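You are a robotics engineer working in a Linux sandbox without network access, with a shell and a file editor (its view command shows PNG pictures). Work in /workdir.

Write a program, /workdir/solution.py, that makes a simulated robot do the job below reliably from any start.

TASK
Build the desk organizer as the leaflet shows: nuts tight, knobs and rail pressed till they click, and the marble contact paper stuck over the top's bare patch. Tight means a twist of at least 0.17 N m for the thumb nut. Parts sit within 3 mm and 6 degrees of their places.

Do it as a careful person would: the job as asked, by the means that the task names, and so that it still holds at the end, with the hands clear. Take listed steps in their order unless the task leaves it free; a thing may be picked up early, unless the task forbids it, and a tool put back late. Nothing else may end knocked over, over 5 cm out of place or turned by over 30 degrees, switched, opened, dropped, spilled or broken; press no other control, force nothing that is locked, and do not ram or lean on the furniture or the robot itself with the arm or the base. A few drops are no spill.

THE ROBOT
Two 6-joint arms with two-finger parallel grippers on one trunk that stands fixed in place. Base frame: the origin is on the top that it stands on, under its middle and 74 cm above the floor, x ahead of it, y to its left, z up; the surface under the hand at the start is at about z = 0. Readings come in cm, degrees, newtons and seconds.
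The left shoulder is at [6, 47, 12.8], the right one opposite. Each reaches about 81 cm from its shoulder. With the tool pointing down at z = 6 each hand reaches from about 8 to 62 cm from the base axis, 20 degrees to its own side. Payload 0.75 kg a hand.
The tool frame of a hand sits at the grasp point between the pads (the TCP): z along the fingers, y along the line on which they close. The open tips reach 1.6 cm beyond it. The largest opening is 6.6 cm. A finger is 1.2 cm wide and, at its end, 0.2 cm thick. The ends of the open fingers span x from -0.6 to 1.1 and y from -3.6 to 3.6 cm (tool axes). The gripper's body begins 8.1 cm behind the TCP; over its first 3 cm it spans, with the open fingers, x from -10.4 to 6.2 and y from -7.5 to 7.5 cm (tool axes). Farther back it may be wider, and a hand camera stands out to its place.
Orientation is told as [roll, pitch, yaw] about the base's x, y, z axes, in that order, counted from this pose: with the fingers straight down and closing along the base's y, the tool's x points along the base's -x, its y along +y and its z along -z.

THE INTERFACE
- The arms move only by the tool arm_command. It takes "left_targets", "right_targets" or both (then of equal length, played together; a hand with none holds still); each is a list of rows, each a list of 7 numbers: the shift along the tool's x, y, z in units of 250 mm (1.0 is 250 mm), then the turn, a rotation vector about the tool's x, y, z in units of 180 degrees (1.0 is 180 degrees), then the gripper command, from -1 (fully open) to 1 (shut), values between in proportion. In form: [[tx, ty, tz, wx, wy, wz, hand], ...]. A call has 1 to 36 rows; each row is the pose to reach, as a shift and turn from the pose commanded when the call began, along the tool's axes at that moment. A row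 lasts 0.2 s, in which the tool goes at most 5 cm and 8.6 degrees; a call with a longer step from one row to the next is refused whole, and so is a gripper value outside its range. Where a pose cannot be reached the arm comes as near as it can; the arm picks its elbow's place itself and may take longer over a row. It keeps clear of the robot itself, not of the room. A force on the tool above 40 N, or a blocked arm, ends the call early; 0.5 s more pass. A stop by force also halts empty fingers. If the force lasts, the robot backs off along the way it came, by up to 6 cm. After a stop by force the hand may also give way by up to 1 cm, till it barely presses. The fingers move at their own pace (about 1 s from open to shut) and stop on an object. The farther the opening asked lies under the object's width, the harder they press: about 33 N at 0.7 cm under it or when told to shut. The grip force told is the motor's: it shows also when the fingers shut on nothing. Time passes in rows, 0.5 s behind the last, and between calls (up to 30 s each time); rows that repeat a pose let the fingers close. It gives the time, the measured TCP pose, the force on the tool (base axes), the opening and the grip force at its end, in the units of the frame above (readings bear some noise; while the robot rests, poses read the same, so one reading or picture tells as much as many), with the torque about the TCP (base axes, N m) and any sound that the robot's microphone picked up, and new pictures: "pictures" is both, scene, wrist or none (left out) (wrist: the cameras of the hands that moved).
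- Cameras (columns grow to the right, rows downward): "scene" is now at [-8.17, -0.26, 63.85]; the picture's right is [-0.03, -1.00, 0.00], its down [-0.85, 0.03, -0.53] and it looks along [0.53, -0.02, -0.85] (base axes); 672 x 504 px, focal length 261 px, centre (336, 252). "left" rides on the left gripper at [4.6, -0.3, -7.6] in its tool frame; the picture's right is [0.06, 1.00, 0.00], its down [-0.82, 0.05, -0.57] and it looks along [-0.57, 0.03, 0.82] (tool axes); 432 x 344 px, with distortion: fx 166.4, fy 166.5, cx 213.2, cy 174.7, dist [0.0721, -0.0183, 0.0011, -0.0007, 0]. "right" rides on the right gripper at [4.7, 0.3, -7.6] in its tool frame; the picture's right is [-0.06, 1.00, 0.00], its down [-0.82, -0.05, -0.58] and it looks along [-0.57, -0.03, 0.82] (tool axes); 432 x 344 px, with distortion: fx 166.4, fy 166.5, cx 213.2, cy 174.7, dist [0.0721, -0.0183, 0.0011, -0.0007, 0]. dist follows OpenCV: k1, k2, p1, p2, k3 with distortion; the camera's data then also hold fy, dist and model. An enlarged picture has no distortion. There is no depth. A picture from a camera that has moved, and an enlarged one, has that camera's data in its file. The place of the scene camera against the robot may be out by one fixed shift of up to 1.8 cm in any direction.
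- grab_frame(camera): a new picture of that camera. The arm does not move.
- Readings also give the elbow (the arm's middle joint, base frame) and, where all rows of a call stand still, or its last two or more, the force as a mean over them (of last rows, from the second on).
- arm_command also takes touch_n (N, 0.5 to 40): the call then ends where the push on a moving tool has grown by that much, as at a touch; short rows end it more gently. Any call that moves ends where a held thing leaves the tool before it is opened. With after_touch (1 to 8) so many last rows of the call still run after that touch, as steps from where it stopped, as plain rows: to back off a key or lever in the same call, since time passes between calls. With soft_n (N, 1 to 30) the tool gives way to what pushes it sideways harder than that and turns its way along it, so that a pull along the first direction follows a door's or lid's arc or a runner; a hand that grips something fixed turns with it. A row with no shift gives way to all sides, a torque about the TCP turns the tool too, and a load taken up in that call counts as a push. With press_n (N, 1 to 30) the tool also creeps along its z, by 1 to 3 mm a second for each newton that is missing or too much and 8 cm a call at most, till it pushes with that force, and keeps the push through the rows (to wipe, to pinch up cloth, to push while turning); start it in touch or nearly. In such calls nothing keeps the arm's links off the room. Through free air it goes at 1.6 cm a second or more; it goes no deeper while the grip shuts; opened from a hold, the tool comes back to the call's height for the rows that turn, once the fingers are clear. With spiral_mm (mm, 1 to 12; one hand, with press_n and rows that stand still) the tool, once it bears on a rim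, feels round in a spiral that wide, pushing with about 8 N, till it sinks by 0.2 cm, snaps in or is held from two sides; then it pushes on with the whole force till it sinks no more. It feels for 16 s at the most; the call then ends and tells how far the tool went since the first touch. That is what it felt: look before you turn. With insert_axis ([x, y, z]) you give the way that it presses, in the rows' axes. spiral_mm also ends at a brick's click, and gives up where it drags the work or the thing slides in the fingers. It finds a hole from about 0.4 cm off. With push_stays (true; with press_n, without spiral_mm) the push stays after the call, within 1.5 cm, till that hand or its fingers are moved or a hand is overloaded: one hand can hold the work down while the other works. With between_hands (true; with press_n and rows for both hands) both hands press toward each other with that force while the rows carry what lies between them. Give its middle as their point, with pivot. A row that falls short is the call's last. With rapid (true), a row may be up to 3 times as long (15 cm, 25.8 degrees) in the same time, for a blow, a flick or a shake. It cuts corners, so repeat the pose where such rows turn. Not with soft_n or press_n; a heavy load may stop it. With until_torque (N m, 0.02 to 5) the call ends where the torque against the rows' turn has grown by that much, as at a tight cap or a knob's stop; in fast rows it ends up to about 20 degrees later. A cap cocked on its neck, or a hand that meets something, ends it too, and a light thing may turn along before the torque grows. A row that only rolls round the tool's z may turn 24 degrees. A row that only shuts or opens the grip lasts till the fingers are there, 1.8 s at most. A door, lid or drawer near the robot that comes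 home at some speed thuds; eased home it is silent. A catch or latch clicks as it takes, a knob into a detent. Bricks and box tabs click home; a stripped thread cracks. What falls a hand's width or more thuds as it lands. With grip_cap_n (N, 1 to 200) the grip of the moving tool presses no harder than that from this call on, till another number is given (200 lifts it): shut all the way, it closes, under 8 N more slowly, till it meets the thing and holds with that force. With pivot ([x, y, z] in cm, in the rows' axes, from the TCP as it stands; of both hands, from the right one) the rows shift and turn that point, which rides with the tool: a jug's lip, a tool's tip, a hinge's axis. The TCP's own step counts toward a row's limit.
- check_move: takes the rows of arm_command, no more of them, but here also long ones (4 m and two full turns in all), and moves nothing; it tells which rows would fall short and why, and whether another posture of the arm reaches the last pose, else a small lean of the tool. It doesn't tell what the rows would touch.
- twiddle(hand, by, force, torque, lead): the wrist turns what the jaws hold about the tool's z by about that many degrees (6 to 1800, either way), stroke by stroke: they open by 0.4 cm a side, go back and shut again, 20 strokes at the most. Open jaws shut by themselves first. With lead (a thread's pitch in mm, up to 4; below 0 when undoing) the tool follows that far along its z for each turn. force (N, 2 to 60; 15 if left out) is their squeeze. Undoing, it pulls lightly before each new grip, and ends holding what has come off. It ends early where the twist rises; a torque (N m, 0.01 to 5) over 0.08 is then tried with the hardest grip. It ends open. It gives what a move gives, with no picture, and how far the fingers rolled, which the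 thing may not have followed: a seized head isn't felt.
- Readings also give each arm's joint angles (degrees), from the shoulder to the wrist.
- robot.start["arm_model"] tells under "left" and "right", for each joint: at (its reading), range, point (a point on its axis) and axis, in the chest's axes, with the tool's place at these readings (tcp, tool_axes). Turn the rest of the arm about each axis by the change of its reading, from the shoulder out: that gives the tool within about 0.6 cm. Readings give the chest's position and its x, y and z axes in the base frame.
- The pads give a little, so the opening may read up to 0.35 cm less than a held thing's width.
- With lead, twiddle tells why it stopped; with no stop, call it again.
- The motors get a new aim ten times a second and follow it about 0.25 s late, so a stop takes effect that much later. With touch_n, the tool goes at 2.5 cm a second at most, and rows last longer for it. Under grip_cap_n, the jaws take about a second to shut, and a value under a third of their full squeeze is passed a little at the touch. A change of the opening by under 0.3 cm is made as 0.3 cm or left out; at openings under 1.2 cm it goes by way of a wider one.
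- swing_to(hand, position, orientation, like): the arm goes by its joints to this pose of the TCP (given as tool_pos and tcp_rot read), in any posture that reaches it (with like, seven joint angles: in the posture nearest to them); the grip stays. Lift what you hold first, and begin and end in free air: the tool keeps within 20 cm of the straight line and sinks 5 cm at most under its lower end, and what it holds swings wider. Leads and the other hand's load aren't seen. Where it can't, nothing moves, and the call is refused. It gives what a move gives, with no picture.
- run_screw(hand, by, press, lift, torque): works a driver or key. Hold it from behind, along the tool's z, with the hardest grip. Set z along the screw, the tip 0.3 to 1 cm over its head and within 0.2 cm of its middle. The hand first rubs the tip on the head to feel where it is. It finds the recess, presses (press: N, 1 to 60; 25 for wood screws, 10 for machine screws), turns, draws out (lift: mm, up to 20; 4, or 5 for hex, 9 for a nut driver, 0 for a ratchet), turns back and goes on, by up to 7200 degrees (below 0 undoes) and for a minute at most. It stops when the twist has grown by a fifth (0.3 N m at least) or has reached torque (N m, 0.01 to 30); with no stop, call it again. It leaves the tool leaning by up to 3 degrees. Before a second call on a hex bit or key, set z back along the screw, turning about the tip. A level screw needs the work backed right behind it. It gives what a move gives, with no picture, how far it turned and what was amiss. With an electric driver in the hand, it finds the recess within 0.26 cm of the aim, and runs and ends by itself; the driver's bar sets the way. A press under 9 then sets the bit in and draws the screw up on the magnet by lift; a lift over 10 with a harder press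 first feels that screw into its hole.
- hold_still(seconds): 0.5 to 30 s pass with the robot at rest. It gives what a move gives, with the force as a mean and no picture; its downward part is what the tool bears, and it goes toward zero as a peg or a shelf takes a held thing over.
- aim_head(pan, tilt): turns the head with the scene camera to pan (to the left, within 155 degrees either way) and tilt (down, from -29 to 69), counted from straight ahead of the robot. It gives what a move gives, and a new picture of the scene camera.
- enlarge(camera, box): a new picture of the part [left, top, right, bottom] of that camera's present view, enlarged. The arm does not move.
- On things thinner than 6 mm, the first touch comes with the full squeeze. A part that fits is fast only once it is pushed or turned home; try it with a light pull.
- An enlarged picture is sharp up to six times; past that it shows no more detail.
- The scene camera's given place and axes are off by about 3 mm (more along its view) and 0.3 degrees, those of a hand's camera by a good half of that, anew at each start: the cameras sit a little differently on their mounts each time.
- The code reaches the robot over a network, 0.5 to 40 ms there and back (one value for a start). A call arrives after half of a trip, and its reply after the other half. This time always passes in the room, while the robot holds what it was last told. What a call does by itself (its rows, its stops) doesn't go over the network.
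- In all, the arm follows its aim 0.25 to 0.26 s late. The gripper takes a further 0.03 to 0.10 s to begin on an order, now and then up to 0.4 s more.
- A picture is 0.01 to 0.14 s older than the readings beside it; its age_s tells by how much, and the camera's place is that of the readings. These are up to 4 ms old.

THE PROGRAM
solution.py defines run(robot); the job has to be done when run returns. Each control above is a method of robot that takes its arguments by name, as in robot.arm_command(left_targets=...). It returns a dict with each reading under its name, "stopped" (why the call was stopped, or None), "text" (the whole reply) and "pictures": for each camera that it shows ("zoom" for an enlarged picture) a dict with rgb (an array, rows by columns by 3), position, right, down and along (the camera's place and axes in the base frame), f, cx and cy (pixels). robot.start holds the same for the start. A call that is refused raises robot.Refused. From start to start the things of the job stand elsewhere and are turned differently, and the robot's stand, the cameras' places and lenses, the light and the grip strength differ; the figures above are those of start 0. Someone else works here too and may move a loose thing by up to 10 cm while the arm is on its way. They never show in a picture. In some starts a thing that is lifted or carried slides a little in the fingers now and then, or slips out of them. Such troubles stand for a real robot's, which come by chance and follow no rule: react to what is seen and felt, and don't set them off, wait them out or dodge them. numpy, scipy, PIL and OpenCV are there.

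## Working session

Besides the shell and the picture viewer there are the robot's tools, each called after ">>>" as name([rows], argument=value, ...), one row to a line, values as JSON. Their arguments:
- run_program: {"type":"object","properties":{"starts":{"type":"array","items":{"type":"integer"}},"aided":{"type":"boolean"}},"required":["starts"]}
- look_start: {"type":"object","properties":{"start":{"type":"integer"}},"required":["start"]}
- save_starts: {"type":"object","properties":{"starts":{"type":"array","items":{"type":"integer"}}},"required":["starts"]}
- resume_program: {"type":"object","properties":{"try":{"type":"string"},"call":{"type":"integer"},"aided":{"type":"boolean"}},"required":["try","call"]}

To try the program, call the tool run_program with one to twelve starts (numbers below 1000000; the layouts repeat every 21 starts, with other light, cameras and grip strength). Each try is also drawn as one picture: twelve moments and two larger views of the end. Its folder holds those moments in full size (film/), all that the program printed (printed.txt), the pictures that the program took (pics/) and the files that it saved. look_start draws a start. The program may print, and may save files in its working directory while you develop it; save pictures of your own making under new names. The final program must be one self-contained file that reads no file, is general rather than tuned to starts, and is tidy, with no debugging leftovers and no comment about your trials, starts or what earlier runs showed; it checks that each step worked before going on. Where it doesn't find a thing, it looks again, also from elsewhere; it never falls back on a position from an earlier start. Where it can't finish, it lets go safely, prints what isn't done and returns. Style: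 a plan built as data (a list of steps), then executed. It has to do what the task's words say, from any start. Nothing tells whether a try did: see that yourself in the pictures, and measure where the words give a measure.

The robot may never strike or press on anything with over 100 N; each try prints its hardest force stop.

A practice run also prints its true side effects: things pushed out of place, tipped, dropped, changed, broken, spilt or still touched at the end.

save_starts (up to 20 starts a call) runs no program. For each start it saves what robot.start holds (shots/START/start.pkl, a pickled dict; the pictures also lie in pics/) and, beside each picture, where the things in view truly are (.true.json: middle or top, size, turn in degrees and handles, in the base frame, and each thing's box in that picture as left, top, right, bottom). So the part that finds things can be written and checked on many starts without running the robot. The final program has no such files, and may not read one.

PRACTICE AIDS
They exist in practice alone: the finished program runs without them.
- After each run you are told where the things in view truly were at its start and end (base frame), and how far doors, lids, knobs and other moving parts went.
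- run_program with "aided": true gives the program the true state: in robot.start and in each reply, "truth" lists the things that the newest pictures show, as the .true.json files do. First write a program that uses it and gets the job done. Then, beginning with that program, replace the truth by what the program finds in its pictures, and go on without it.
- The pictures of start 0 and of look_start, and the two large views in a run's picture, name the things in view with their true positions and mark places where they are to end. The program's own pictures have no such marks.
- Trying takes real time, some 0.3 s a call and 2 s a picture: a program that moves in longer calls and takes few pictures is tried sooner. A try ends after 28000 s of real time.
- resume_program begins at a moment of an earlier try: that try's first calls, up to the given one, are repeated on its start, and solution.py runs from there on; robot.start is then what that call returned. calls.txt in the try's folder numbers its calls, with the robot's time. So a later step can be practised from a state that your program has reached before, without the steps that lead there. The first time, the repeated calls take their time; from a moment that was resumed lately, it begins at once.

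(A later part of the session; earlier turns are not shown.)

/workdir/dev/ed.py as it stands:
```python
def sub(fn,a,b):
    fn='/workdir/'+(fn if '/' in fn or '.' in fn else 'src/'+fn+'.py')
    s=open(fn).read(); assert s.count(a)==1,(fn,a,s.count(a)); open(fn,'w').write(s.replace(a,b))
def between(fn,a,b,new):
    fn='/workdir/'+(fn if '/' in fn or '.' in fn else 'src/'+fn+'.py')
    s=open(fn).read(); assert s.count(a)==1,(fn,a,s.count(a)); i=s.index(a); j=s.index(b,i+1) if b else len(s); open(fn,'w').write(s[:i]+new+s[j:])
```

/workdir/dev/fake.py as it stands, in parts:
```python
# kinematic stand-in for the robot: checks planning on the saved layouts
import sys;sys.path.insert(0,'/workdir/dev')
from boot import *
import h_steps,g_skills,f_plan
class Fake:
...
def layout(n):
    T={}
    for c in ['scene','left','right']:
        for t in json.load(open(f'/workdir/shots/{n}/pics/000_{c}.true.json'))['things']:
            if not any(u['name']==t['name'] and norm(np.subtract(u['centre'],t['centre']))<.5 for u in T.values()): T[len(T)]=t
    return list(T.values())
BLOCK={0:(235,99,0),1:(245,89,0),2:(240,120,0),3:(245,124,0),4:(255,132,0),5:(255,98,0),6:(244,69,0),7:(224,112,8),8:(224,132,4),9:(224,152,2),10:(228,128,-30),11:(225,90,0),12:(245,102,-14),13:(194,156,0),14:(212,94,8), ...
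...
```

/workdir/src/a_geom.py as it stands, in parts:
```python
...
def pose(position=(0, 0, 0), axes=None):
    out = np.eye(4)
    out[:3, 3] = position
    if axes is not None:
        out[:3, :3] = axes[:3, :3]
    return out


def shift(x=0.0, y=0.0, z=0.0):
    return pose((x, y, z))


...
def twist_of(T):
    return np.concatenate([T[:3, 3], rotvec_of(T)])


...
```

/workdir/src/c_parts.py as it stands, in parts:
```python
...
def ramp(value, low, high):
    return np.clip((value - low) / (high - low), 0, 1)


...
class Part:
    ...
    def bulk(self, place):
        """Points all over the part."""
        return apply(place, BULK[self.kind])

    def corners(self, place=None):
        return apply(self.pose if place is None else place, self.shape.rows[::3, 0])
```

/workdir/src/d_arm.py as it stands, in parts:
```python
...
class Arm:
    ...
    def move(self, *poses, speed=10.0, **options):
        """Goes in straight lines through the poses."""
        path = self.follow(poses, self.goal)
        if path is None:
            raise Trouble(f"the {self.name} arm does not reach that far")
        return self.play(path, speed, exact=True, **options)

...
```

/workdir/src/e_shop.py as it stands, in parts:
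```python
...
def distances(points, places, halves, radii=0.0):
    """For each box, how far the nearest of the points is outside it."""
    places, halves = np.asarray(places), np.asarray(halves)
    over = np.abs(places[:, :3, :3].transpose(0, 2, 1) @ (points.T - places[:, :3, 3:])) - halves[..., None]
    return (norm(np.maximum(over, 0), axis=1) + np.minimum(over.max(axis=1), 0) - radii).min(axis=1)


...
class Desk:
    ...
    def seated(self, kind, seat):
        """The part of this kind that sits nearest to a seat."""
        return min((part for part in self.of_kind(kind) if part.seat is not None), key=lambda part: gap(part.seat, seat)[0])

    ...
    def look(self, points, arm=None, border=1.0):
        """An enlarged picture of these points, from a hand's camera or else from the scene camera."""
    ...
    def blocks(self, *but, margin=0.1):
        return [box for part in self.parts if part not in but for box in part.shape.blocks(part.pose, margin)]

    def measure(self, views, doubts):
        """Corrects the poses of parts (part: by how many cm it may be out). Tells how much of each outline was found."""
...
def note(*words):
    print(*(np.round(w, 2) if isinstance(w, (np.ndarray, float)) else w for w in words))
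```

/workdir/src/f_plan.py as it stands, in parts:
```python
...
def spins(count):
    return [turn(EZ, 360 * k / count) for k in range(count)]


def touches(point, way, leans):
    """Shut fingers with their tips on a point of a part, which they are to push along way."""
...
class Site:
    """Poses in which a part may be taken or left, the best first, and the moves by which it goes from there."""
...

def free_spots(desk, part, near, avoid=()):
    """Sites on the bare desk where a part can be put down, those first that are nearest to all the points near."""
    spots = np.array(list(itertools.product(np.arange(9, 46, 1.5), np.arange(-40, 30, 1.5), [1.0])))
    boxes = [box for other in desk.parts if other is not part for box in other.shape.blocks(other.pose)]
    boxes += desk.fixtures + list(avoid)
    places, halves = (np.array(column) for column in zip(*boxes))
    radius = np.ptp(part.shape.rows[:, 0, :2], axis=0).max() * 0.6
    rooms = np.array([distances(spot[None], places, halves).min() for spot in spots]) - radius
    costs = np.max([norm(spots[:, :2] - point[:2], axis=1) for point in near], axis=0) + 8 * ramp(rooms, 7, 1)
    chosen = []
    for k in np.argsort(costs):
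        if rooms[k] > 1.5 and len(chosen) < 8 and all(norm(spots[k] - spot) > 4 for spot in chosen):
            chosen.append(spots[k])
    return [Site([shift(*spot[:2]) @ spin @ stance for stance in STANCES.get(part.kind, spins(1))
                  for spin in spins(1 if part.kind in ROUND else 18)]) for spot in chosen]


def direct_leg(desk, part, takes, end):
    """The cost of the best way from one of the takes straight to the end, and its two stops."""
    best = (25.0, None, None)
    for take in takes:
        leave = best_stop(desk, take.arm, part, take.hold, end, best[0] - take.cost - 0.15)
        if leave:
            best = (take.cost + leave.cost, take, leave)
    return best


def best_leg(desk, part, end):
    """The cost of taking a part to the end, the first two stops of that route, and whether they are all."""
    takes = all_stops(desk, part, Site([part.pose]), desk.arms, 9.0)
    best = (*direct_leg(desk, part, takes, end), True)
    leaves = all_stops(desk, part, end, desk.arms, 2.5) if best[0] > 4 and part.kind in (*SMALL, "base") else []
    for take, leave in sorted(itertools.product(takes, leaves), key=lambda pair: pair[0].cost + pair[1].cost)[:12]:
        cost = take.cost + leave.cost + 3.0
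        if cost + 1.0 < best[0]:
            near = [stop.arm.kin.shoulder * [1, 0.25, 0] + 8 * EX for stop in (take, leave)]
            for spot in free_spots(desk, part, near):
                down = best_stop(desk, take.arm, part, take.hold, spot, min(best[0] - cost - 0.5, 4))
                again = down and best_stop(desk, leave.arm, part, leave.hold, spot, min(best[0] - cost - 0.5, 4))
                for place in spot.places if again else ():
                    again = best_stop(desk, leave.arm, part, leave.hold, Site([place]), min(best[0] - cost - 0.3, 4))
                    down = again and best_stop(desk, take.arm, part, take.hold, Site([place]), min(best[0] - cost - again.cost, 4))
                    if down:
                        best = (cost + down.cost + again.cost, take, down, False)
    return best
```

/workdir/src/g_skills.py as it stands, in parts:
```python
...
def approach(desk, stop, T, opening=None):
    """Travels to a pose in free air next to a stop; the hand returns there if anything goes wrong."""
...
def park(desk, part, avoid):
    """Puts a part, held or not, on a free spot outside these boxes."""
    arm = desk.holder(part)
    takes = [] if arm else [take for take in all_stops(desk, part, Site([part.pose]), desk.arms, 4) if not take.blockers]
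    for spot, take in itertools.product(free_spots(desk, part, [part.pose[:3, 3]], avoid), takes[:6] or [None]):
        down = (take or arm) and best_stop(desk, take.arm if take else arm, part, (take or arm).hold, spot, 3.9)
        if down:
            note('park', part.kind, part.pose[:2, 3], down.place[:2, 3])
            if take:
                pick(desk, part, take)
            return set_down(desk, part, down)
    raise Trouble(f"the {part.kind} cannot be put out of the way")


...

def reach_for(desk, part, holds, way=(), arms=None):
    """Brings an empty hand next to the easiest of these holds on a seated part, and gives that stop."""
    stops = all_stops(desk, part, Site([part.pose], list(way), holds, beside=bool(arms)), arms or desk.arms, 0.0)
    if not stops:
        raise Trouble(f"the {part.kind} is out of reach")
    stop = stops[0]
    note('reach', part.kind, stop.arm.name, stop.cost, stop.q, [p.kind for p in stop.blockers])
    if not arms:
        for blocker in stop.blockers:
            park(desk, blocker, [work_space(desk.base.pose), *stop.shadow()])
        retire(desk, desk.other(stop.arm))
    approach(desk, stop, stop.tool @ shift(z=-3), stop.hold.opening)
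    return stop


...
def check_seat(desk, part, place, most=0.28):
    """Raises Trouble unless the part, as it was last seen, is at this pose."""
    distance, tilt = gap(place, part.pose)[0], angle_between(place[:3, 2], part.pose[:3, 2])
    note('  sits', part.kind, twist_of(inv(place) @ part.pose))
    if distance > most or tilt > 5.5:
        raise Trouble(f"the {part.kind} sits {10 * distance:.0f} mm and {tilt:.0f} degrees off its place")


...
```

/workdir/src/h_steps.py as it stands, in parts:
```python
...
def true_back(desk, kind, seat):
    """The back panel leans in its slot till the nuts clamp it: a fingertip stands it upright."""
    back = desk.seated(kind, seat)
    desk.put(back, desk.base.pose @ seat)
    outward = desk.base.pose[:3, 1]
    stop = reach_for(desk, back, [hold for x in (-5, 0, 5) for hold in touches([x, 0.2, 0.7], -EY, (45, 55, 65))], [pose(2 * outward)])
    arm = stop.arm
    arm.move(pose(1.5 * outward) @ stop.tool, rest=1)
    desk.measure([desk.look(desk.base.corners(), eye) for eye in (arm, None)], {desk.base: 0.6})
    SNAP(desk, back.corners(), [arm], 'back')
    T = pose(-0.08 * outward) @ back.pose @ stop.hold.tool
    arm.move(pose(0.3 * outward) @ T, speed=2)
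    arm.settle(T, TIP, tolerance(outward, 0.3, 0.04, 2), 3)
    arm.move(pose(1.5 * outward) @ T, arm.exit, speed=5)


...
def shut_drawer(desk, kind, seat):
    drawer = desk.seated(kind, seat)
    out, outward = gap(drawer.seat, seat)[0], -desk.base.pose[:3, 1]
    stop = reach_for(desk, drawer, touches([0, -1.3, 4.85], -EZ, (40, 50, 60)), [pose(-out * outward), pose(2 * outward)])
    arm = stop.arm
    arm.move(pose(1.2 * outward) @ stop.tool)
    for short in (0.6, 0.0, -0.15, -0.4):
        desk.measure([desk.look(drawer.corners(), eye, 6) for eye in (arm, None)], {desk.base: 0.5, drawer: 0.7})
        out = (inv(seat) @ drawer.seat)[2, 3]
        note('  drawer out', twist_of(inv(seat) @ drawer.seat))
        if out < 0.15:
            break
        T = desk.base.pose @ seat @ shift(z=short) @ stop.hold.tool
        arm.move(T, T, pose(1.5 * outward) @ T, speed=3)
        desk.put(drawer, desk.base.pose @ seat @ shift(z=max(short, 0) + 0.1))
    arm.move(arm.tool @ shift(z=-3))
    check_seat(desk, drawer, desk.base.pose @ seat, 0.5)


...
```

```bash
cd /workdir && python3 - <<'E'
import sys;sys.path.insert(0,'/workdir/dev')
from ed import *
between('f_plan','    spots = np.array(list(','def direct_leg','''    spots = np.array(list(itertools.product(np.arange(8, 48, 1.5), np.arange(-42, 36, 1.5), [1.0])))
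    places, halves = (np.array(column) for column in zip(*desk.blocks(part), *desk.fixtures, *avoid))
    rooms = np.array([distances(spot[None], places, halves).min() for spot in spots]) - np.ptp(BULK[part.kind], axis=0).min() / 2
    costs = np.max([norm(spots[:, :2] - point[:2], axis=1) for point in near], axis=0) + 10 * ramp(rooms, 8, 1)
    turns = [spin @ stance for stance in STANCES.get(part.kind, spins(1)) for spin in spins(1 if part.kind in ROUND else 18)]
    sites, open_ = [], rooms > 1.5
    while open_.any() and len(sites) < count:
        spot = spots[np.argmin(np.where(open_, costs, np.inf))]
        free = [T for T in shift(*spot[:2]) @ turns if distances(part.bulk(T), places, halves).min() > 1.2]
        sites += [Site(free)] if free else []
        open_ &= norm(spots - spot, axis=1) > (4 + len(sites) / 3 if free else 2)
    return sites


''')
sub('f_plan','near, avoid=()):','near, count, avoid=()):');sub('f_plan','free_spots(desk, part, near):','free_spots(desk, part, near, 7):')
sub('g_skills','[part.pose[:3, 3]], avoid), takes[:6]','[part.pose[:3, 3]], 20, avoid), takes[:10]')
sub('g_skills','''spot, 3.9)
        if down:''','''spot, 5.0)
        if down and not down.blockers:''')
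between('h_steps','    drawer = desk.seated(kind, seat)\n    out,','    check_seat(desk, drawer','''    """Pushes with the fingertips: upright while the drawer is far out, then slanting to get under the top's edge."""
    drawer, outward = desk.seated(kind, seat), -desk.base.pose[:3, 1]
    for height, leans, stages in ((1.2, (70, 85), (2.0,)), (-1.3, (40, 50, 60), (0.5, 0.0, -0.15, -0.4))):
        out = gap(drawer.seat, seat)[0]
        if out < stages[-1] + 1 and len(stages) == 1:
            continue
        way = [pose((max(stages[-1], 0) - out) * outward), pose(outward)]
        stop = reach_for(desk, drawer, touches([0, height, 4.85], -EZ, leans), way, lead=pose(outward))
        arm = stop.arm
        arm.move(pose(outward) @ stop.tool)
        for short in stages:
            desk.measure([desk.look(drawer.corners(), eye, 6) for eye in (arm, None)], {desk.base: 0.5, drawer: 0.7})
            note('  drawer out', twist_of(inv(seat) @ drawer.seat))
            if (inv(seat) @ drawer.seat)[2, 3] < 0.15:
                break
            T = desk.base.pose @ seat @ shift(z=short) @ stop.hold.tool
            arm.move(T, T, pose(outward) @ T, speed=3)
            desk.put(drawer, desk.base.pose @ seat @ shift(z=max(short, 0) + 0.1))
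        arm.move(arm.tool @ shift(z=-3))
''')
sub('g_skills','way=(), arms=None):','way=(), arms=None, lead=np.eye(4)):')
sub('g_skills','approach(desk, stop, stop.tool @ shift(z=-3), stop','approach(desk, stop, lead @ stop.tool @ shift(z=-3), stop')
sub('h_steps','[pose(2 * outward)])','[pose(2 * outward)], lead=pose(outward))')
sub('dev/fake.py',"    return list(T.values())","""    T=list(T.values())
    if n==4: T.append(dict(name='drawer knob',centre=[55,-33,1.3],yaw=0,tilt=0,foot_top_z=[0,2]))
    if n==7: T.append(dict(name='thumb nut',centre=[45,-25,1.1],yaw=0,tilt=0,foot_top_z=[0,2]))
    return T""")
E
cd dev;(timeout 575 python3 fake.py  4 7 19 1 17 2 > /tmp/a 2>&1 &  timeout 575 python3 fake.py  10 13 15 18 16 > /tmp/b 2>&1; wait); cat /tmp/a /tmp/b | cut -c1-400
```

```text
4 <32,-11,-90:18> <31,-7,-90:16> <30,-7,-75:16> <27,-9,-60:15> <24,-6,-45:12> upriR5 topL4 papeR5 drawR6 PARK:short cup draw*R4 sim 619 cpu 24
7 <28,-2,-91:12> nutR4 sim 600 cpu 19
19 <32,1,-91:10> papeR8 PARK:rail papeR4 sim 603 cpu 18
1 <23,3,-12:8> <30,3,-90:10> <29,2,-75:11> <26,1,-60:11> <24,-2,-45:10> baseR4 PARK:knob [9s] papeR4 draw*R4 draw*R4 sim 670 cpu 33
17 <21,0,102:58> <30,1,-90:11> <30,1,-75:10> <28,-2,-60:12> <27,-6,-45:10> [7s] topL6 PARK:knob 
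   !!lay the paper over the patch: Trouble('the right arm does not reach that far')
 draw*R4 draw*R4 sim 649 cpu 29
2 <27,2,-90:34> <29,1,-90:11> <27,-1,-75:13> <24,-2,-60:12> <23,-4,-45:9> [8s] topL7 PARK:rail papeR11 PARK:drawer papeR7 PARK:short cup draw*R5 [14s] draw*R5 sim 706 cpu 43
10 <30,1,-89:12> topL6 PARK:rail papeR5 draw*R9 drawR5 PARK:short cup [9s] draw*R4 sim 689 cpu 30
13 <28,2,-90:15> papeR9 PARK:drawer papeR5 knobR4 sim 612 cpu 15
15 <26,-4,-90:14> topL6 PARK:rail papeR9 PARK:tall cup papeR5 drawR4 
   !!slide the right drawer in: Trouble('the right arm does not reach that far')
 
   !!press the left knob in: Trouble('no knob is in sight and within reach')
 [13s] 
   !!press the right knob in: Trouble('no knob is in sight and within reach')
 sim 510 cpu 30
18 <23,6,-129:16> <30,1,-90:11> <30,1,-75:11> <28,-1,-60:12> <26,-4,-45:9> [7s] papeR8 PARK:drawer papeR4 draw*R4 draw*R4 sim 670 cpu 25
16 <23,1,86:13> <23,1,-90:57> <22,-4,-75:59> <21,-5,-60:17> <30,1,-45:9> baseR5 PARK:drawer [7s] papeR8 drawR13 PARK:tall cup drawR9 PARK:short cup drawR5 [7s] (R4) (R5) sim 692 cpu 29
```

```bash
cd /workdir; ls; wc -l src/*.py dev/*.py; cat dev/boot.py
```

```text
cache
dev
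m.png
m1.png
m2.png
mont.py
notes.sh
pics
runs
shots
solution.py
src
start0
survey.py
   190 src/a_geom.py
   261 src/b_vision.py
   132 src/c_parts.py
   250 src/d_arm.py
   326 src/e_shop.py
   205 src/f_plan.py
   218 src/g_skills.py
   359 src/h_steps.py
    99 dev/boot.py
    37 dev/cal1.py
    29 dev/cal2.py
    29 dev/cal2b.py
    29 dev/cal3.py
    21 dev/col.py
    36 dev/dims.py
    28 dev/dims2.py
     6 dev/ed.py
    78 dev/fake.py
    16 dev/fing.py
    29 dev/fing2.py
    16 dev/h.py
    16 dev/k.py
    22 dev/map.py
    14 dev/pole.py
    24 dev/rep.py
    10 dev/st.py
    13 dev/t.py
    22 dev/util.py
     5 dev/v1.py
    25 dev/why.py
  2545 total
import sys,pickle,os,time,traceback
sys.path.insert(0,'/workdir/dev')
from util import *
import e_shop
START=int(os.getcwd().split('start')[-1].split('_')[0]) if 'start' in os.getcwd() else -1
KIND={'organizer base':'base','short upright':'upright','back panel':'back','top panel':'top','little drawer':'drawer','tall cup':'tall cup','short cup':'short cup','marble contact paper':'paper','thumb nut':'nut','drawer knob':'knob','brass rail':'rail'}
class Proxy:
    def __init__(s,robot,n=0):
        s.r=robot;s.start=robot.start;s.Refused=robot.Refused;s.n=n;s.truth=robot.start.get('truth');s.f=open('log.txt','a');s.t=0
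    def __getattr__(s,name):
        def call(**k):
            brief={a:(len(b) if 'targets' in a else np.round(b,1).tolist() if isinstance(b,list) else b) for a,b in k.items()}
            try: r=getattr(s.r,name)(**k)
            except s.Refused as e:
                s.f.write(f'   REFUSED {name} {brief} {e}\n');s.f.flush();raise
            s.n+=1;s.last=r;s.t=r.get('time_s',s.t)
            if r.get('truth'): s.truth=r['truth']
            extra=[l for l in r['text'].splitlines() if not l.startswith(('left_','right_','chest','head pan','time_s')) and 'pics/' not in l] if name!='enlarge' else ''
            s.f.write(f"{s.n} t{s.t} {name} {brief} {r['stopped'] or ''} {' | '.join(extra)[:400]}\n");s.f.flush()
            return r
        return call
def from_truth(desk,truth):
    for t in truth:
        k=KIND.get(t['name'])
        if not k: continue
        x,y,z=t['centre'];yaw=t['yaw'];foot=t['foot_top_z'][0]
        P=flat_pose(x,y,yaw,z if k in('upright','back','top','paper') else 4.85 if k=='drawer' else foot)
        if k=='rail' and t['tilt']>45: P=flat_pose(x,y,yaw)@STANCES['rail'][0]
        if k=='top': desk.parts.append(Part('rack',flat_pose(x,y,yaw)));P=P@turn(EX,90)
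        if k=='paper': desk.parts.append(Part('stand',P@shift(0,1.7,-6)))
        desk.parts.append(Part(k,P))
        if k=='base': desk.base=desk.parts[-1]
def save(desk,name):
    r=desk.robot
    for o in (desk,*desk.arms): o.robot=None
    pickle.dump((r.n,desk),open(name+'.pkl','wb'))
    for o in (desk,*desk.arms): o.robot=r
    print('saved',name,'call',r.n,'t',r.t)
def load(robot,fn):
    n,desk=pickle.load(open(fn,'rb'));r=Proxy(robot,n)
    for o in (desk,*desk.arms): o.robot=r
    return desk
def boot(robot,cached=True):
    robot=Proxy(robot);desk=Desk(robot)
    for a in desk.arms: a.swing(Arm.REST)
    desk.scene=robot.aim_head(pan=0,tilt=55)['pictures']['scene']
    from_truth(desk,robot.truth)
    fn=f'/workdir/cache/cal{START}.pkl'
    if cached and os.path.exists(fn):
        desk.left.errors,desk.right.errors,desk.scene_errors=pickle.load(open(fn,'rb'))
        for a in desk.arms: a.tool=a.tool_at(a.q)
    else:
        keep=[p.pose.copy() for p in desk.parts]
        desk.calibrate()
        print('base',desk.base.pose[:2,3],yaw_of(desk.base.pose),'true',keep[0][:2,3],yaw_of(keep[0]))
        for p,k in zip(desk.parts[1:],keep[1:]): p.pose=k
        pickle.dump((desk.left.errors,desk.right.errors,desk.scene_errors),open(fn,'wb'))
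    return desk
def truth(desk,*kinds,rel=True):
    tr=desk.robot.grab_frame(camera='scene')['truth']
    B=[t for t in tr if t['name']=='organizer base'];B=flat_pose(*B[0]['centre'][:2],B[0]['yaw']) if B and rel else np.eye(4)
    for t in tr:
        if KIND.get(t['name']) in kinds: print('  TRUE',KIND[t['name']],np.round(apply(inv(B),t['centre']),2),'yaw',round(wrap(t['yaw']-yaw_of(B))),'tilt',t['tilt'],t['foot_top_z'])
COUNT=[0]
def show(ss,x):
    os.makedirs('fits',exist_ok=True)
    vs=[]
    for s in ss:
        if not any(s.view is v for v in vs): vs.append(s.view)
    for v in vs:
        COUNT[0]+=1;cv2.imwrite(f'fits/{COUNT[0]:03d}.jpg',label(draw([s for s in ss if s.view is v],x,1.5 if v.size[0]<500 else 1),str(COUNT[0])))
e_shop.SHOW=show
def record(desk,views,doubts):
    os.makedirs('rec',exist_ok=True);r=desk.robot
    for o in (desk,*desk.arms): o.robot=None
    keep=desk.scene,desk.lenses;desk.scene=desk.lenses=None
    for v in views: v._log=None
    pickle.dump((desk,views,doubts),open(f'rec/{COUNT[0]+1:03d}.pkl','wb'))
    desk.scene,desk.lenses=keep
    for o in (desk,*desk.arms): o.robot=r
    note('  [fit %d call %d]'%(COUNT[0]+1,r.n))
e_shop.RECORD=record
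import builtins
def quiet(*words):
    with open('notes.txt','a') as f: print(*(np.round(w,2) if isinstance(w,(np.ndarray,float)) else w for w in words),file=f)
if START>=0:
    for m in list(sys.modules.values()):
        if getattr(m,'note',None) is e_shop.note and m is not e_shop: m.note=quiet
    e_shop.note=note=quiet
def snap(desk,pts,eyes,name,border=2):
    os.makedirs('snap',exist_ok=True)
    for e in eyes:
        v=desk.look(pts,e,border);COUNT[0]+=1
        cv2.imwrite(f'snap/{COUNT[0]:03d}_{name}.png',v.rgb[...,::-1]);pickle.dump(v,open(f'snap/{COUNT[0]:03d}_{name}.pkl','wb'))
def show_truth(desk,*kinds,rel=True):
    import io,contextlib
    b=io.StringIO()
    with contextlib.redirect_stdout(b): truth(desk,*kinds,rel=rel)
    note(b.getvalue().rstrip())
```

```bash
cd /workdir; cat src/a_geom.py src/b_vision.py src/c_parts.py
```

```text
import contextlib
import copy
import functools
import itertools
from dataclasses import dataclass, field

import cv2
import numpy as np
from scipy.spatial.transform import Rotation

cv2.setNumThreads(1)

# ----------------------------------------------------------------------------
# Geometry. Lengths are in cm, angles in degrees, poses are 4 x 4 matrices.
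# ----------------------------------------------------------------------------

EX, EY, EZ = np.eye(3)
TOOL_DOWN = np.diag([-1.0, 1.0, -1.0, 1.0])
norm = np.linalg.norm


def unit(v):
    v = np.asarray(v, float)
    return v / np.maximum(norm(v, axis=-1, keepdims=True), 1e-12)


def cross(a, b):
    return np.array([a[1] * b[2] - a[2] * b[1], a[2] * b[0] - a[0] * b[2], a[0] * b[1] - a[1] * b[0]])


def wrap(angle, period=360.0):
    return (angle + period / 2) % period - period / 2


def rotation(rotvec):
    return cv2.Rodrigues(np.radians(np.asarray(rotvec, float)))[0]


def rotvec_of(matrix):
    skew = np.array([matrix[2, 1] - matrix[1, 2], matrix[0, 2] - matrix[2, 0], matrix[1, 0] - matrix[0, 1]]) / 2
    cosine = (matrix[0, 0] + matrix[1, 1] + matrix[2, 2] - 1) / 2
    if cosine < -0.9:
        return Rotation.from_matrix(matrix[:3, :3]).as_rotvec(degrees=True)
    sine = max(norm(skew), 1e-12)
    return skew * np.degrees(np.arctan2(sine, cosine)) / sine


def pose(position=(0, 0, 0), axes=None):
    out = np.eye(4)
    out[:3, 3] = position
    if axes is not None:
        out[:3, :3] = axes[:3, :3]
    return out


def shift(x=0.0, y=0.0, z=0.0):
    return pose((x, y, z))


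def turn(axis, angle):
    return pose(axes=rotation(np.asarray(axis, float) * angle))


def turn_about(point, axis, angle):
    return pose(point) @ turn(axis, angle) @ pose(-np.asarray(point, float))


def flat_pose(x, y, yaw, z=0.0):
    return shift(x, y, z) @ turn(EZ, yaw)


def frame(position, z_axis, y_axis):
    """The pose with this z axis and its y axis as near as can be to y_axis."""
    z = unit(z_axis)
    x = unit(cross(y_axis, z))
    return pose(position, np.column_stack([x, cross(z, x), z]))


def inv(T):
    return pose(-T[:3, :3].T @ T[:3, 3], T[:3, :3].T)


def apply(T, points):
    return np.asarray(points, float) @ T[:3, :3].T + T[:3, 3]


def yaw_of(T):
    return float(np.degrees(np.arctan2(T[1, 0], T[0, 0])))


def angle_between(a, b):
    return float(np.degrees(np.arccos(np.clip(unit(a) @ unit(b), -1, 1))))


def twist(six):
    """The pose of a shift and a rotation vector."""
    return pose(six[:3], rotation(six[3:]))


def twist_of(T):
    return np.concatenate([T[:3, 3], rotvec_of(T)])


def gap(A, B):
    """Distance and angle between two poses."""
    six = twist_of(inv(A) @ B)
    return float(norm(six[:3])), float(norm(six[3:]))


def blend(A, B, share):
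    return A @ twist(share * twist_of(inv(A) @ B))


def lifted(T, height):
    return shift(z=height) @ T


def grid_points(low, high, spacing):
    """Points on the surface of a box."""
    lines = [np.linspace(a, b, int(np.ceil((b - a) / spacing)) + 1) for a, b in zip(low, high)]
    points = np.array(list(itertools.product(*lines)))
    return points[((points == low) | (points == high)).any(axis=1)]


class Kinematics:
    """Forward and inverse kinematics of one arm, sized from the robot's own arm model."""

    JOINTS = [0, 1, 3, 4, 5, 6]

    def __init__(self, model, chest):
        points = np.array(model["point"], float)[self.JOINTS] + chest
        at = np.array(model["at"], float)[self.JOINTS]
        upper = points[2] - points[1]
        self.limits = np.array(model["range"], float)[self.JOINTS]
        self.sense = float(np.sign(model["axis"][0][2]))
        self.shoulder = points[1]
        self.upper = norm(upper)
        self.crank = np.degrees(np.arctan2(upper @ turn(EZ, self.sense * at[0])[:3, 0], upper[2])) - at[1]
        self.fore = norm(points[4] - points[2])
        self.hand = norm(np.array(model["tcp"]) + chest - points[4])

    def chain(self, q):
        """The tool's pose, and a point on each joint's axis and its direction."""
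        waist = rotation(EZ * self.sense * q[0])
        fore = waist @ rotation(EY * (q[1] + q[2]))
        wrist = fore @ rotation(EZ * self.sense * q[3]) @ rotation(EY * q[4])
        elbow = self.shoulder + self.upper * (waist @ rotation(EY * (q[1] + self.crank)))[:, 2]
        centre = elbow + self.fore * fore[:, 2]
        tool = pose(centre + self.hand * wrist[:, 2], wrist @ rotation(EZ * self.sense * q[5]))
        points = [self.shoulder, self.shoulder, elbow, centre, centre, centre]
        axes = [self.sense * EZ, waist[:, 1], waist[:, 1],
                self.sense * fore[:, 2], wrist[:, 1], self.sense * wrist[:, 2]]
        return tool, np.array(points), np.array(axes)

    def forward(self, q):
        return self.chain(q)[0]

    def jacobian(self, q):
        """Shift and turn of the tool, in base axes, for a degree at each joint."""
        tool, points, axes = self.chain(q)
        return np.vstack([np.radians(np.cross(axes, tool[:3, 3] - points)).T, axes.T])

    def postures(self, T, margin=0.0):
        """All sets of joint angles that reach a pose, at least margin inside their ranges."""
        reach = T[:3, 3] - self.hand * T[:3, 2] - self.shoulder
        bend = (reach @ reach - self.upper ** 2 - self.fore ** 2) / (2 * self.upper * self.fore)
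        if abs(bend) >= 1:
            return []
        bend = np.arccos(bend)
        heading = np.degrees(np.arctan2(reach[1], reach[0]))
        lean = np.degrees(np.arctan2(np.hypot(reach[0], reach[1]), reach[2])
                          - np.arctan2(self.fore * np.sin(bend), self.upper + self.fore * np.cos(bend)))
        bend = np.degrees(bend)
        W = (rotation(EZ * heading) @ rotation(EY * (lean + bend))).T @ T[:3, :3]
        roll, pitch, spin = np.degrees([np.arctan2(W[1, 2], W[0, 2]), np.arccos(np.clip(W[2, 2], -1, 1)),
                                        np.arctan2(W[2, 1], -W[2, 0])])
        found = []
        for flip in (0.0, 180.0):
            q = np.array([self.sense * heading, lean - self.crank, bend + self.crank,
                          self.sense * wrap(roll + flip), -pitch if flip else pitch, self.sense * wrap(spin + flip)])
            if self.slack(q) >= margin:
                found.append(q)
        return found

    def nearest(self, T, q, margin=-30.0):
        """The joint angles for a pose that lie nearest to q, or None."""
        return min(self.postures(T, margin), key=lambda p: norm(p - q), default=None)

    def slack(self, q):
        return float(np.minimum(q - self.limits[:, 0], self.limits[:, 1] - q).min())
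from a_geom import *


# ----------------------------------------------------------------------------
# Seeing: pictures with their cameras, shapes made of edges, and the fit of one to the other.
# ----------------------------------------------------------------------------

def camera_pose(picture):
    axes = np.column_stack([picture["right"], picture["down"], picture["along"]])
    return pose(picture["position"], Rotation.from_matrix(axes).as_matrix())


class View:
    """A picture without distortion, and the pose of its camera as well as it is known."""

    def __init__(self, picture, camera, white=(1.0, 1.0, 1.0)):
        self.pose = camera
        self.f = float(picture["f"])
        self.centre = np.array([picture["cx"], picture["cy"]]) - 0.5
        self.rgb = picture["rgb"]
        if "dist" in picture:
            lens = np.array([[self.f, 0, self.centre[0]], [0, self.f, self.centre[1]], [0, 0, 1]])
            self.rgb = cv2.undistort(self.rgb, lens, np.asarray(picture["dist"], float))
        self.size = np.array(self.rgb.shape[1::-1])
        self.white = np.float32(white)
        self.masked = None
        self._log = None

    @property
    def log(self):
        """Logarithm of the white-balanced picture."""
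        if self._log is None:
            self._log = np.log(cv2.GaussianBlur(self.rgb.astype(np.float32), (0, 0), 0.7) / self.white + 8)
        return self._log

    def pixels(self, seen):
        """Pixels of points that are given in the camera's frame."""
        return self.centre + self.f * seen[..., :2] / np.maximum(seen[..., 2:], 0.2)

    def project(self, points):
        return self.pixels(apply(inv(self.pose), points))

    def rays(self, pixels):
        flat = (np.asarray(pixels, float) - self.centre) / self.f
        return np.concatenate([flat, np.ones_like(flat[..., :1])], axis=-1) @ self.pose[:3, :3].T

    def on_level(self, pixels, height):
        rays = self.rays(pixels)
        return self.pose[:3, 3] + rays * (height - self.pose[2, 3]) / np.minimum(rays[..., 2:], -1e-3)

    def holds(self, pixels, border=0):
        return np.all((pixels >= border) & (pixels <= self.size - 1 - border), axis=-1)


def sample(image, pixels):
    pixels = np.asarray(pixels, np.float32)
    grid = pixels.reshape(len(pixels), -1, 2)
    values = cv2.remap(image, grid, None, cv2.INTER_LINEAR, borderMode=cv2.BORDER_REPLICATE)
    return values.reshape(pixels.shape[:-1] + image.shape[2:])


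def behind_boxes(points, eye, boxes):
    """Which points are hidden from the eye by any of the boxes (pose, half sizes)."""
    hidden = np.zeros(len(points), bool)
    for place, half in boxes:
        back = inv(place)
        start = apply(back, eye)
        way = apply(back, points) - start
        way[np.abs(way) < 1e-9] = 1e-9
        a, b = (-half - start) / way, (half - start) / way
        enter, leave = np.minimum(a, b).max(axis=1), np.maximum(a, b).min(axis=1)
        hidden |= (enter < leave) & (leave > 0) & (enter < 1)
    return hidden


class Shape:
    """The edges by which a part is recognised, and the boxes by which it hides others."""

    def __init__(self, spacing=0.4):
        self.spacing = spacing
        self.rows = np.zeros((0, 4, 3))
        self.rods = []
        self.boxes = []

    def add(self, points, tangents, face_a, face_b):
        self.rows = np.concatenate([self.rows, np.stack(np.broadcast_arrays(points, tangents, face_a, face_b), 1)])
        return self

    def steps(self, length):
        count = max(2, int(round(length / self.spacing)))
        return ((np.arange(count) + 0.5) / count)[:, None]

    def line(self, a, b, face_a, face_b):
        a, b = np.array(a, float), np.array(b, float)
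        return self.add(a + self.steps(norm(b - a)) * (b - a), unit(b - a), face_a, face_b)

    def rectangle(self, place, width, height):
        """An outline that lies in a face, which looks along the z axis of place."""
        corners = apply(place, np.array([[-1, -1, 0], [1, -1, 0], [1, 1, 0], [-1, 1, 0]]) * [width / 2, height / 2, 0])
        for k in range(4):
            self.line(corners[k - 1], corners[k], place[:3, 2], place[:3, 2])
        return self

    def circle(self, place, radius, rim=False):
        """A circle in a face; a rim is also seen from the side."""
        angles = 2 * np.pi * self.steps(max(2 * np.pi * radius, 16 * self.spacing))
        out = np.cos(angles) * place[:3, 0] + np.sin(angles) * place[:3, 1]
        return self.add(place[:3, 3] + radius * out, np.cross(place[:3, 2], out), place[:3, 2],
                        out if rim else place[:3, 2])

    def rod(self, a, b, radius, end_radius=None):
        self.rods.append((np.array(a, float), np.array(b, float), radius, end_radius or radius))
        return self

    def solid(self, centre, size):
        self.boxes.append((pose(centre), np.array(size, float) / 2))
        return self

    def box(self, centre, size):
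        half = np.diag(size) / 2
        for k, s, t in itertools.product(range(3), (-1, 1), (-1, 1)):
            middle = centre + s * half[k - 1] + t * half[k - 2]
            self.line(middle - half[k], middle + half[k], s * unit(half[k - 1]), t * unit(half[k - 2]))
        return self.solid(centre, size)

    def blocks(self, place, margin=0.1):
        return [(place @ box, half + margin) for box, half in self.boxes]

    def outline(self, eye):
        """Points and tangents of the edges in sight, and the way out where an edge bounds the part."""
        points, tangents, face_a, face_b = self.rows.transpose(1, 0, 2)
        sight = unit(eye - points)
        a, b = (sight * face_a).sum(1), (sight * face_b).sum(1)
        keep = (np.maximum(a, b) > 0.02) & ((np.minimum(a, b) <= 0) | (np.minimum(a, b) > 0.08))
        outward = (face_a + face_b) * (np.minimum(a, b) <= 0)[:, None]
        parts = [(points[keep], tangents[keep], outward[keep])]
        for start, end, radius, end_radius in self.rods:
            axis, share = unit(end - start), self.steps(norm(end - start))
            across = eye - start - axis * (axis @ (eye - start))
            level = radius + (end_radius - radius) * (axis @ (eye - start)) / norm(end - start)
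            near = level / max(norm(across), 1e-6)
            for side in (-1, 1) if abs(near) < 0.9 else ():
                out = near * unit(across) + side * np.sqrt(1 - near ** 2) * np.cross(axis, unit(across))
                first, last = start + radius * out, end + end_radius * out
                parts.append(np.broadcast_arrays(first + share * (last - first), unit(last - first), out))
        points, tangents, outward = (np.concatenate(column) for column in zip(*parts))
        keep = ~behind_boxes(points, eye, self.blocks(np.eye(4), -0.02))
        return points[keep], tangents[keep], outward[keep]


@dataclass
class Sighting:
    """One shape in one view. place and camera give their poses from the numbers being fitted."""
    view: View
    shape: Shape
    place: object
    camera: object = None
    blocks: list = field(default_factory=list)
    colour: object = None
    own: list = None
    count: int = 0
    support: float = 0.0

    def relative(self, x):
        return inv(self.camera(x) if self.camera else self.view.pose) @ self.place(x)

    def search(self, x, reach):
        """Looks for edges across the outline, up to reach cm to either side of it."""
        view, T = self.view, self.relative(x)
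        eye = inv(T)[:3, 3]
        points, tangents, outward = self.shape.outline(eye)
        seen = apply(T, points)
        pixels = view.pixels(seen)
        along = view.pixels(apply(T, points + 0.01 * tangents)) - pixels
        keep = view.holds(pixels, 4) & (seen[:, 2] > 1) & (norm(along, axis=1) > 0.002 * view.f / seen[:, 2])
        keep &= ~behind_boxes(apply(self.place(x), points), apply(self.place(x), eye), self.blocks)
        if view.masked is not None and keep.any():
            keep &= sample(view.masked, pixels) == 0
        self.points, self.origins, self.count = points[keep], pixels[keep], int(keep.sum())
        if not self.count:
            return
        self.scale = view.f / np.median(seen[keep, 2])
        self.reach = reach = int(np.clip(reach * self.scale + 0.5, 3, 60))
        along = unit(along[keep])
        self.normals = along[:, ::-1] * [1, -1]
        side = np.sign(((view.pixels(apply(T, self.points + 0.01 * outward[keep])) - self.origins)
                        * self.normals).sum(1).round(7))
        self.normals[side < 0] *= -1
        offsets = np.arange(-reach - 3, reach + 3.1, 0.5 if reach < 8 else 1.0)
        lines = self.origins[:, None] + offsets[:, None] * self.normals[:, None]
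        profile = np.mean([sample(view.log, lines + k * along[:, None]) for k in (-1.5, 0, 1.5)], axis=0)
        slope = np.gradient(profile, offsets, axis=1)
        grey = slope.mean(axis=2, keepdims=True)
        steep = np.sqrt(grey[..., 0] ** 2 + 3 * ((slope - grey) ** 2).sum(axis=2))
        before, after = np.roll(steep, 1, axis=1), np.roll(steep, -1, axis=1)
        strength = np.tanh(steep / 0.06) * (steep > 0.012) * (steep >= before) * (steep > after)
        strength *= (np.abs(offsets) <= reach) * (0.4 + 0.6 * steep / (steep.max(axis=1, keepdims=True) + 1e-9))
        if self.colour:
            match, step = self.colour(profile), int(2.5 / (offsets[1] - offsets[0]))
            inner, outer = np.roll(match, step, axis=1), np.roll(match, -step, axis=1)
            strength *= np.where(side[:, None] == 0, np.maximum(inner, outer), inner * (1 - 0.5 * outer))
        best = np.argsort(-strength, axis=1)[:, :6]
        peak = offsets + (offsets[1] - offsets[0]) * (before - after) / np.minimum(2 * (before + after - 2 * steep), -1e-9)
        self.offsets = np.clip(np.take_along_axis(peak, best, 1), -reach - 1, reach + 1)
        self.strength = np.take_along_axis(strength, best, 1)

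    def linearised(self, x):
        """How far the outline has moved across itself since the search, and how each number moves it."""
        def across(numbers):
            return ((self.view.pixels(apply(self.relative(numbers), self.points)) - self.origins) * self.normals).sum(1)

        now, jacobian = across(x), np.zeros((self.count, len(x)))
        for k in self.own or range(len(x)):
            jacobian[:, k] = (across(x + 1e-3 * (np.arange(len(x)) == k)) - now) / 1e-3
        return now, jacobian

    def equations(self, x, share):
        """Normal equations that draw the outline to the edges found within this share of the reach."""
        if not self.count:
            self.support = 0.0
            return 0.0, 0.0
        now, jacobian = self.linearised(x)
        blur = max(share * self.reach, 0.8)
        misses = self.offsets - now[:, None]
        odds = self.strength * np.exp(-0.5 * (misses / blur) ** 2)
        self.miss = (odds ** 2 * misses).sum(1) / ((odds ** 2).sum(1) + 1e-30)
        self.trust = odds.max(1) / (odds.max(1) + 0.08)
        self.support = float(np.mean(self.trust > 0.4))
        weighted = jacobian * (self.trust / (4 * blur ** 2))[:, None]
        return weighted.T @ jacobian, weighted.T @ self.miss


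def fit(sightings, spread, reaches, start=None):
    """The numbers, expected within spread of zero, at which the shapes lie on their edges; and how well they are known."""
    prior = np.diag(1 / np.square(np.asarray(spread, float)))
    x = np.zeros(len(prior)) if start is None else np.array(start, float)
    for reach in reaches:
        for sighting in sightings:
            sighting.search(x, reach)
        for share in (0.55, 0.37, 0.25):
            equations = [sighting.equations(x, share) for sighting in sightings]
            information = sum(e[0] for e in equations) + 0 * prior
            x = x + np.linalg.solve(information + prior, sum(e[1] for e in equations) - prior @ x)
    return x, information


def scan(sightings, x, spans, reach):
    """Tries all values of some numbers (index: span) that move the outline by up to reach cm, and keeps the best."""
    grid = np.array(list(itertools.product(np.linspace(-1, 1, 15), repeat=len(spans))), np.float32)
    steps, score = grid * np.float32(list(spans.values())), 0 * grid[:, 0]
    for sighting in sightings:
        sighting.search(x, 1.3 * reach)
        if sighting.count:
            skip = 1 + sighting.count // 70
            moved = steps @ np.float32(sighting.linearised(x)[1][::skip, list(spans)]).T
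            misses = np.float32(sighting.offsets[::skip].T[:, None]) - moved
            width = np.float32(max(1.5, 0.15 * reach * sighting.scale))
            score += skip * (np.float32(sighting.strength[::skip].T[:, None]) / (1 + (misses / width) ** 2)).max(0).sum(1)
    x = x.copy()
    x[list(spans)] += steps[np.argmax((score + 1) * (1 - 0.03 * (grid ** 2).sum(1)))]
    return x
from b_vision import *


# ----------------------------------------------------------------------------
# The kit: colours, shapes, and where the leaflet puts each part.
# The base's x runs towards the cups, its y towards the back.
# ----------------------------------------------------------------------------

def ramp(value, low, high):
    return np.clip((value - low) / (high - low), 0, 1)


def green(log):
    return ramp(np.minimum(log[..., 1] - log[..., 0], 1.3 * (log[..., 1] - log[..., 2])), 0.04, 0.12)


COLOURS = {"upright": green}

ROUND = ("nut", "knob", "tall cup", "short cup")
SMALL = (*ROUND, "rail", "drawer")
PANELS = ("upright", "back", "top")
DECK = 1.6
SLOT_DEPTH = 0.6
MIDDLE = -3.4
STUD_X = 10.2
STUD_TOP = 8.4
ROOF = DECK - SLOT_DEPTH + 5.6 + 0.8
RAIL_Y = 4.6
PATCH_Y = -1.0
PEG = 0.7
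TOP_SEAT = shift(MIDDLE, 0, ROOF - 0.4)
PAPER_EDGE = np.array([0, 3.7, 0])


def make_base():
    shape = Shape(0.5).box(np.array([0, 0, DECK - 0.6]), [31, 12, 1.2])
    for k in (-1, 0, 1):
        shape.rectangle(shift(MIDDLE + 8 * k, -0.4, DECK), 0.88, 9.48)
    shape.rectangle(shift(MIDDLE, 4.9, DECK), 16.88, 0.47)
    for k in (-1, 1):
        shape.circle(shift(12.5, 2.9 * k, DECK), 2.25)
        x = MIDDLE + STUD_X * k
        shape.rod([x, 0, DECK + 0.3], [x, 0, STUD_TOP], 0.25).solid([x, 0, STUD_TOP / 2], [0.35, 0.35, STUD_TOP])
    return shape


def make_top():
    shape = Shape(0.5).box(np.zeros(3), [22.8, 11.6, 0.8]).rectangle(shift(0, PATCH_Y, 0.4), 15.0, 6.8)
    for k in (-1, 1):
        shape.circle(shift(STUD_X * k, 0, 0.4), 0.38).circle(shift(7 * k, RAIL_Y, 0.4), 0.34)
    return shape


def make_drawer():
    """x across, y towards the open side, z out of the front."""
    shape = Shape(0.35).box(np.array([0, 0, 4.4]), [7, 4.7, 0.9]).box(np.array([0, -0.2, -0.45]), [7, 4.3, 8.8])
    return shape.circle(shift(z=4.85), 0.34).rectangle(frame([0, 1.95, -0.25], EY, EZ), 6.2, 8.4)


def lathe(shape, profile, x=0.0):
    """Adds round pieces (bottom, top, radius) on an upright axis."""
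    for low, high, radius in profile:
        shape.rod([x, 0, low], [x, 0, high], radius)
        shape.circle(shift(x, 0, high), radius, rim=True).circle(shift(x, 0, low) @ TOOL_DOWN, radius, rim=True)
        for yaw in (0, 45, 90, 135):
            shape.boxes.append((flat_pose(x, 0, yaw, (low + high) / 2),
                                np.array([0.92 * radius, 0.38 * radius, (high - low) / 2])))
    return shape


def make_cup(height):
    return lathe(Shape(0.3), [(0, height, 2.2)]).circle(shift(z=height), 1.9)


def make_rail():
    shape = Shape(0.2).rod([-6.2, 0, 3.8], [6.2, 0, 3.8], 0.3).solid([0, 0, 3.8], [14, 0.42, 0.42])
    for x in (-7, 7):
        shape.rod([x, 0, 0.9], [x, 0, 3.1], 0.3).solid([x, 0, 2.3], [0.42, 0.42, 3])
        lathe(shape, [(0.05, PEG, 0.29), (PEG, 0.9, 0.55)], x)
    return shape


def make_fingers():
    shape = Shape(0.12)
    for s in (-1, 1):
        low, high = (-0.1, 3.307 * s, 1.6), (0.815, 3.307 * s, 1.6)
        shape.line(low, high, -s * EY, EZ).line(low, (-1.3, 3.63 * s, -1.5), -s * EY, np.array([-0.9, 0, 0.4]))
        shape.line((0.815, 3.507 * s, 1.6), (1.206, 4.6 * s, -0.5), EX, np.array([0, 0.8 * s, 0.6]))
    return shape


SHAPES = {
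    "base": make_base(),
    "upright": Shape(0.3).box(np.zeros(3), [9.4, 0.8, 5.6]),
    "back": Shape(0.3).box(np.zeros(3), [16.8, 0.4, 5.6]),
    "top": make_top(),
    "nut": lathe(Shape(0.15), [(0, 1.1, 0.79), (1.12, 2.06, 1.23)]),
    "paper": Shape(0.4).rectangle(np.eye(4), 15.6, 7.4).solid([0, 0, -0.03], [15.6, 7.4, 0.06]),
    "rail": make_rail(),
    "drawer": make_drawer(),
    "knob": lathe(Shape(0.12), [(0.05, PEG, 0.29), (PEG, 0.9, 0.65), (1.72, 2.54, 0.88)]).rod([0, 0, 1.1], [0, 0, 1.7], 0.4),
    "tall cup": make_cup(9.0),
    "short cup": make_cup(4.5),
    "rack": Shape(0.6).box(np.array([0, -6.8, 1.15]), [22.8, 17.2, 2.3]),
    "stand": Shape(0.5).box(np.array([0, 0, 3.0]), [16.8, 5.6, 6.0]),
    "block": Shape(0.5).box(np.array([0, 0, 0.9]), [17.0, 7.0, 1.8]),
}
FINGERS = make_fingers()
BULK = {kind: np.concatenate([apply(box, grid_points(-half, half, 2.0)) for box, half in shape.boxes[::2 if kind in ROUND else 1]])
        for kind, shape in SHAPES.items()}
# How a part may be put down on the desk.
STANCES = {"drawer": [shift(z=4.85), shift(z=2.35) @ turn(EX, 90)], "rail": [np.eye(4), shift(0, 2, 0.62) @ turn(EX, 95)]}


@dataclass(eq=False)
class Part:
    """A thing on the desk. It lies at pose, or sits at seat on the base, or is held at grasp in a hand."""
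    kind: str
    pose: np.ndarray
    seat: np.ndarray = None
    grasp: np.ndarray = None

    @property
    def shape(self):
        return SHAPES[self.kind]

    def bulk(self, place):
        """Points all over the part."""
        return apply(place, BULK[self.kind])

    def corners(self, place=None):
        return apply(self.pose if place is None else place, self.shape.rows[::3, 0])
```

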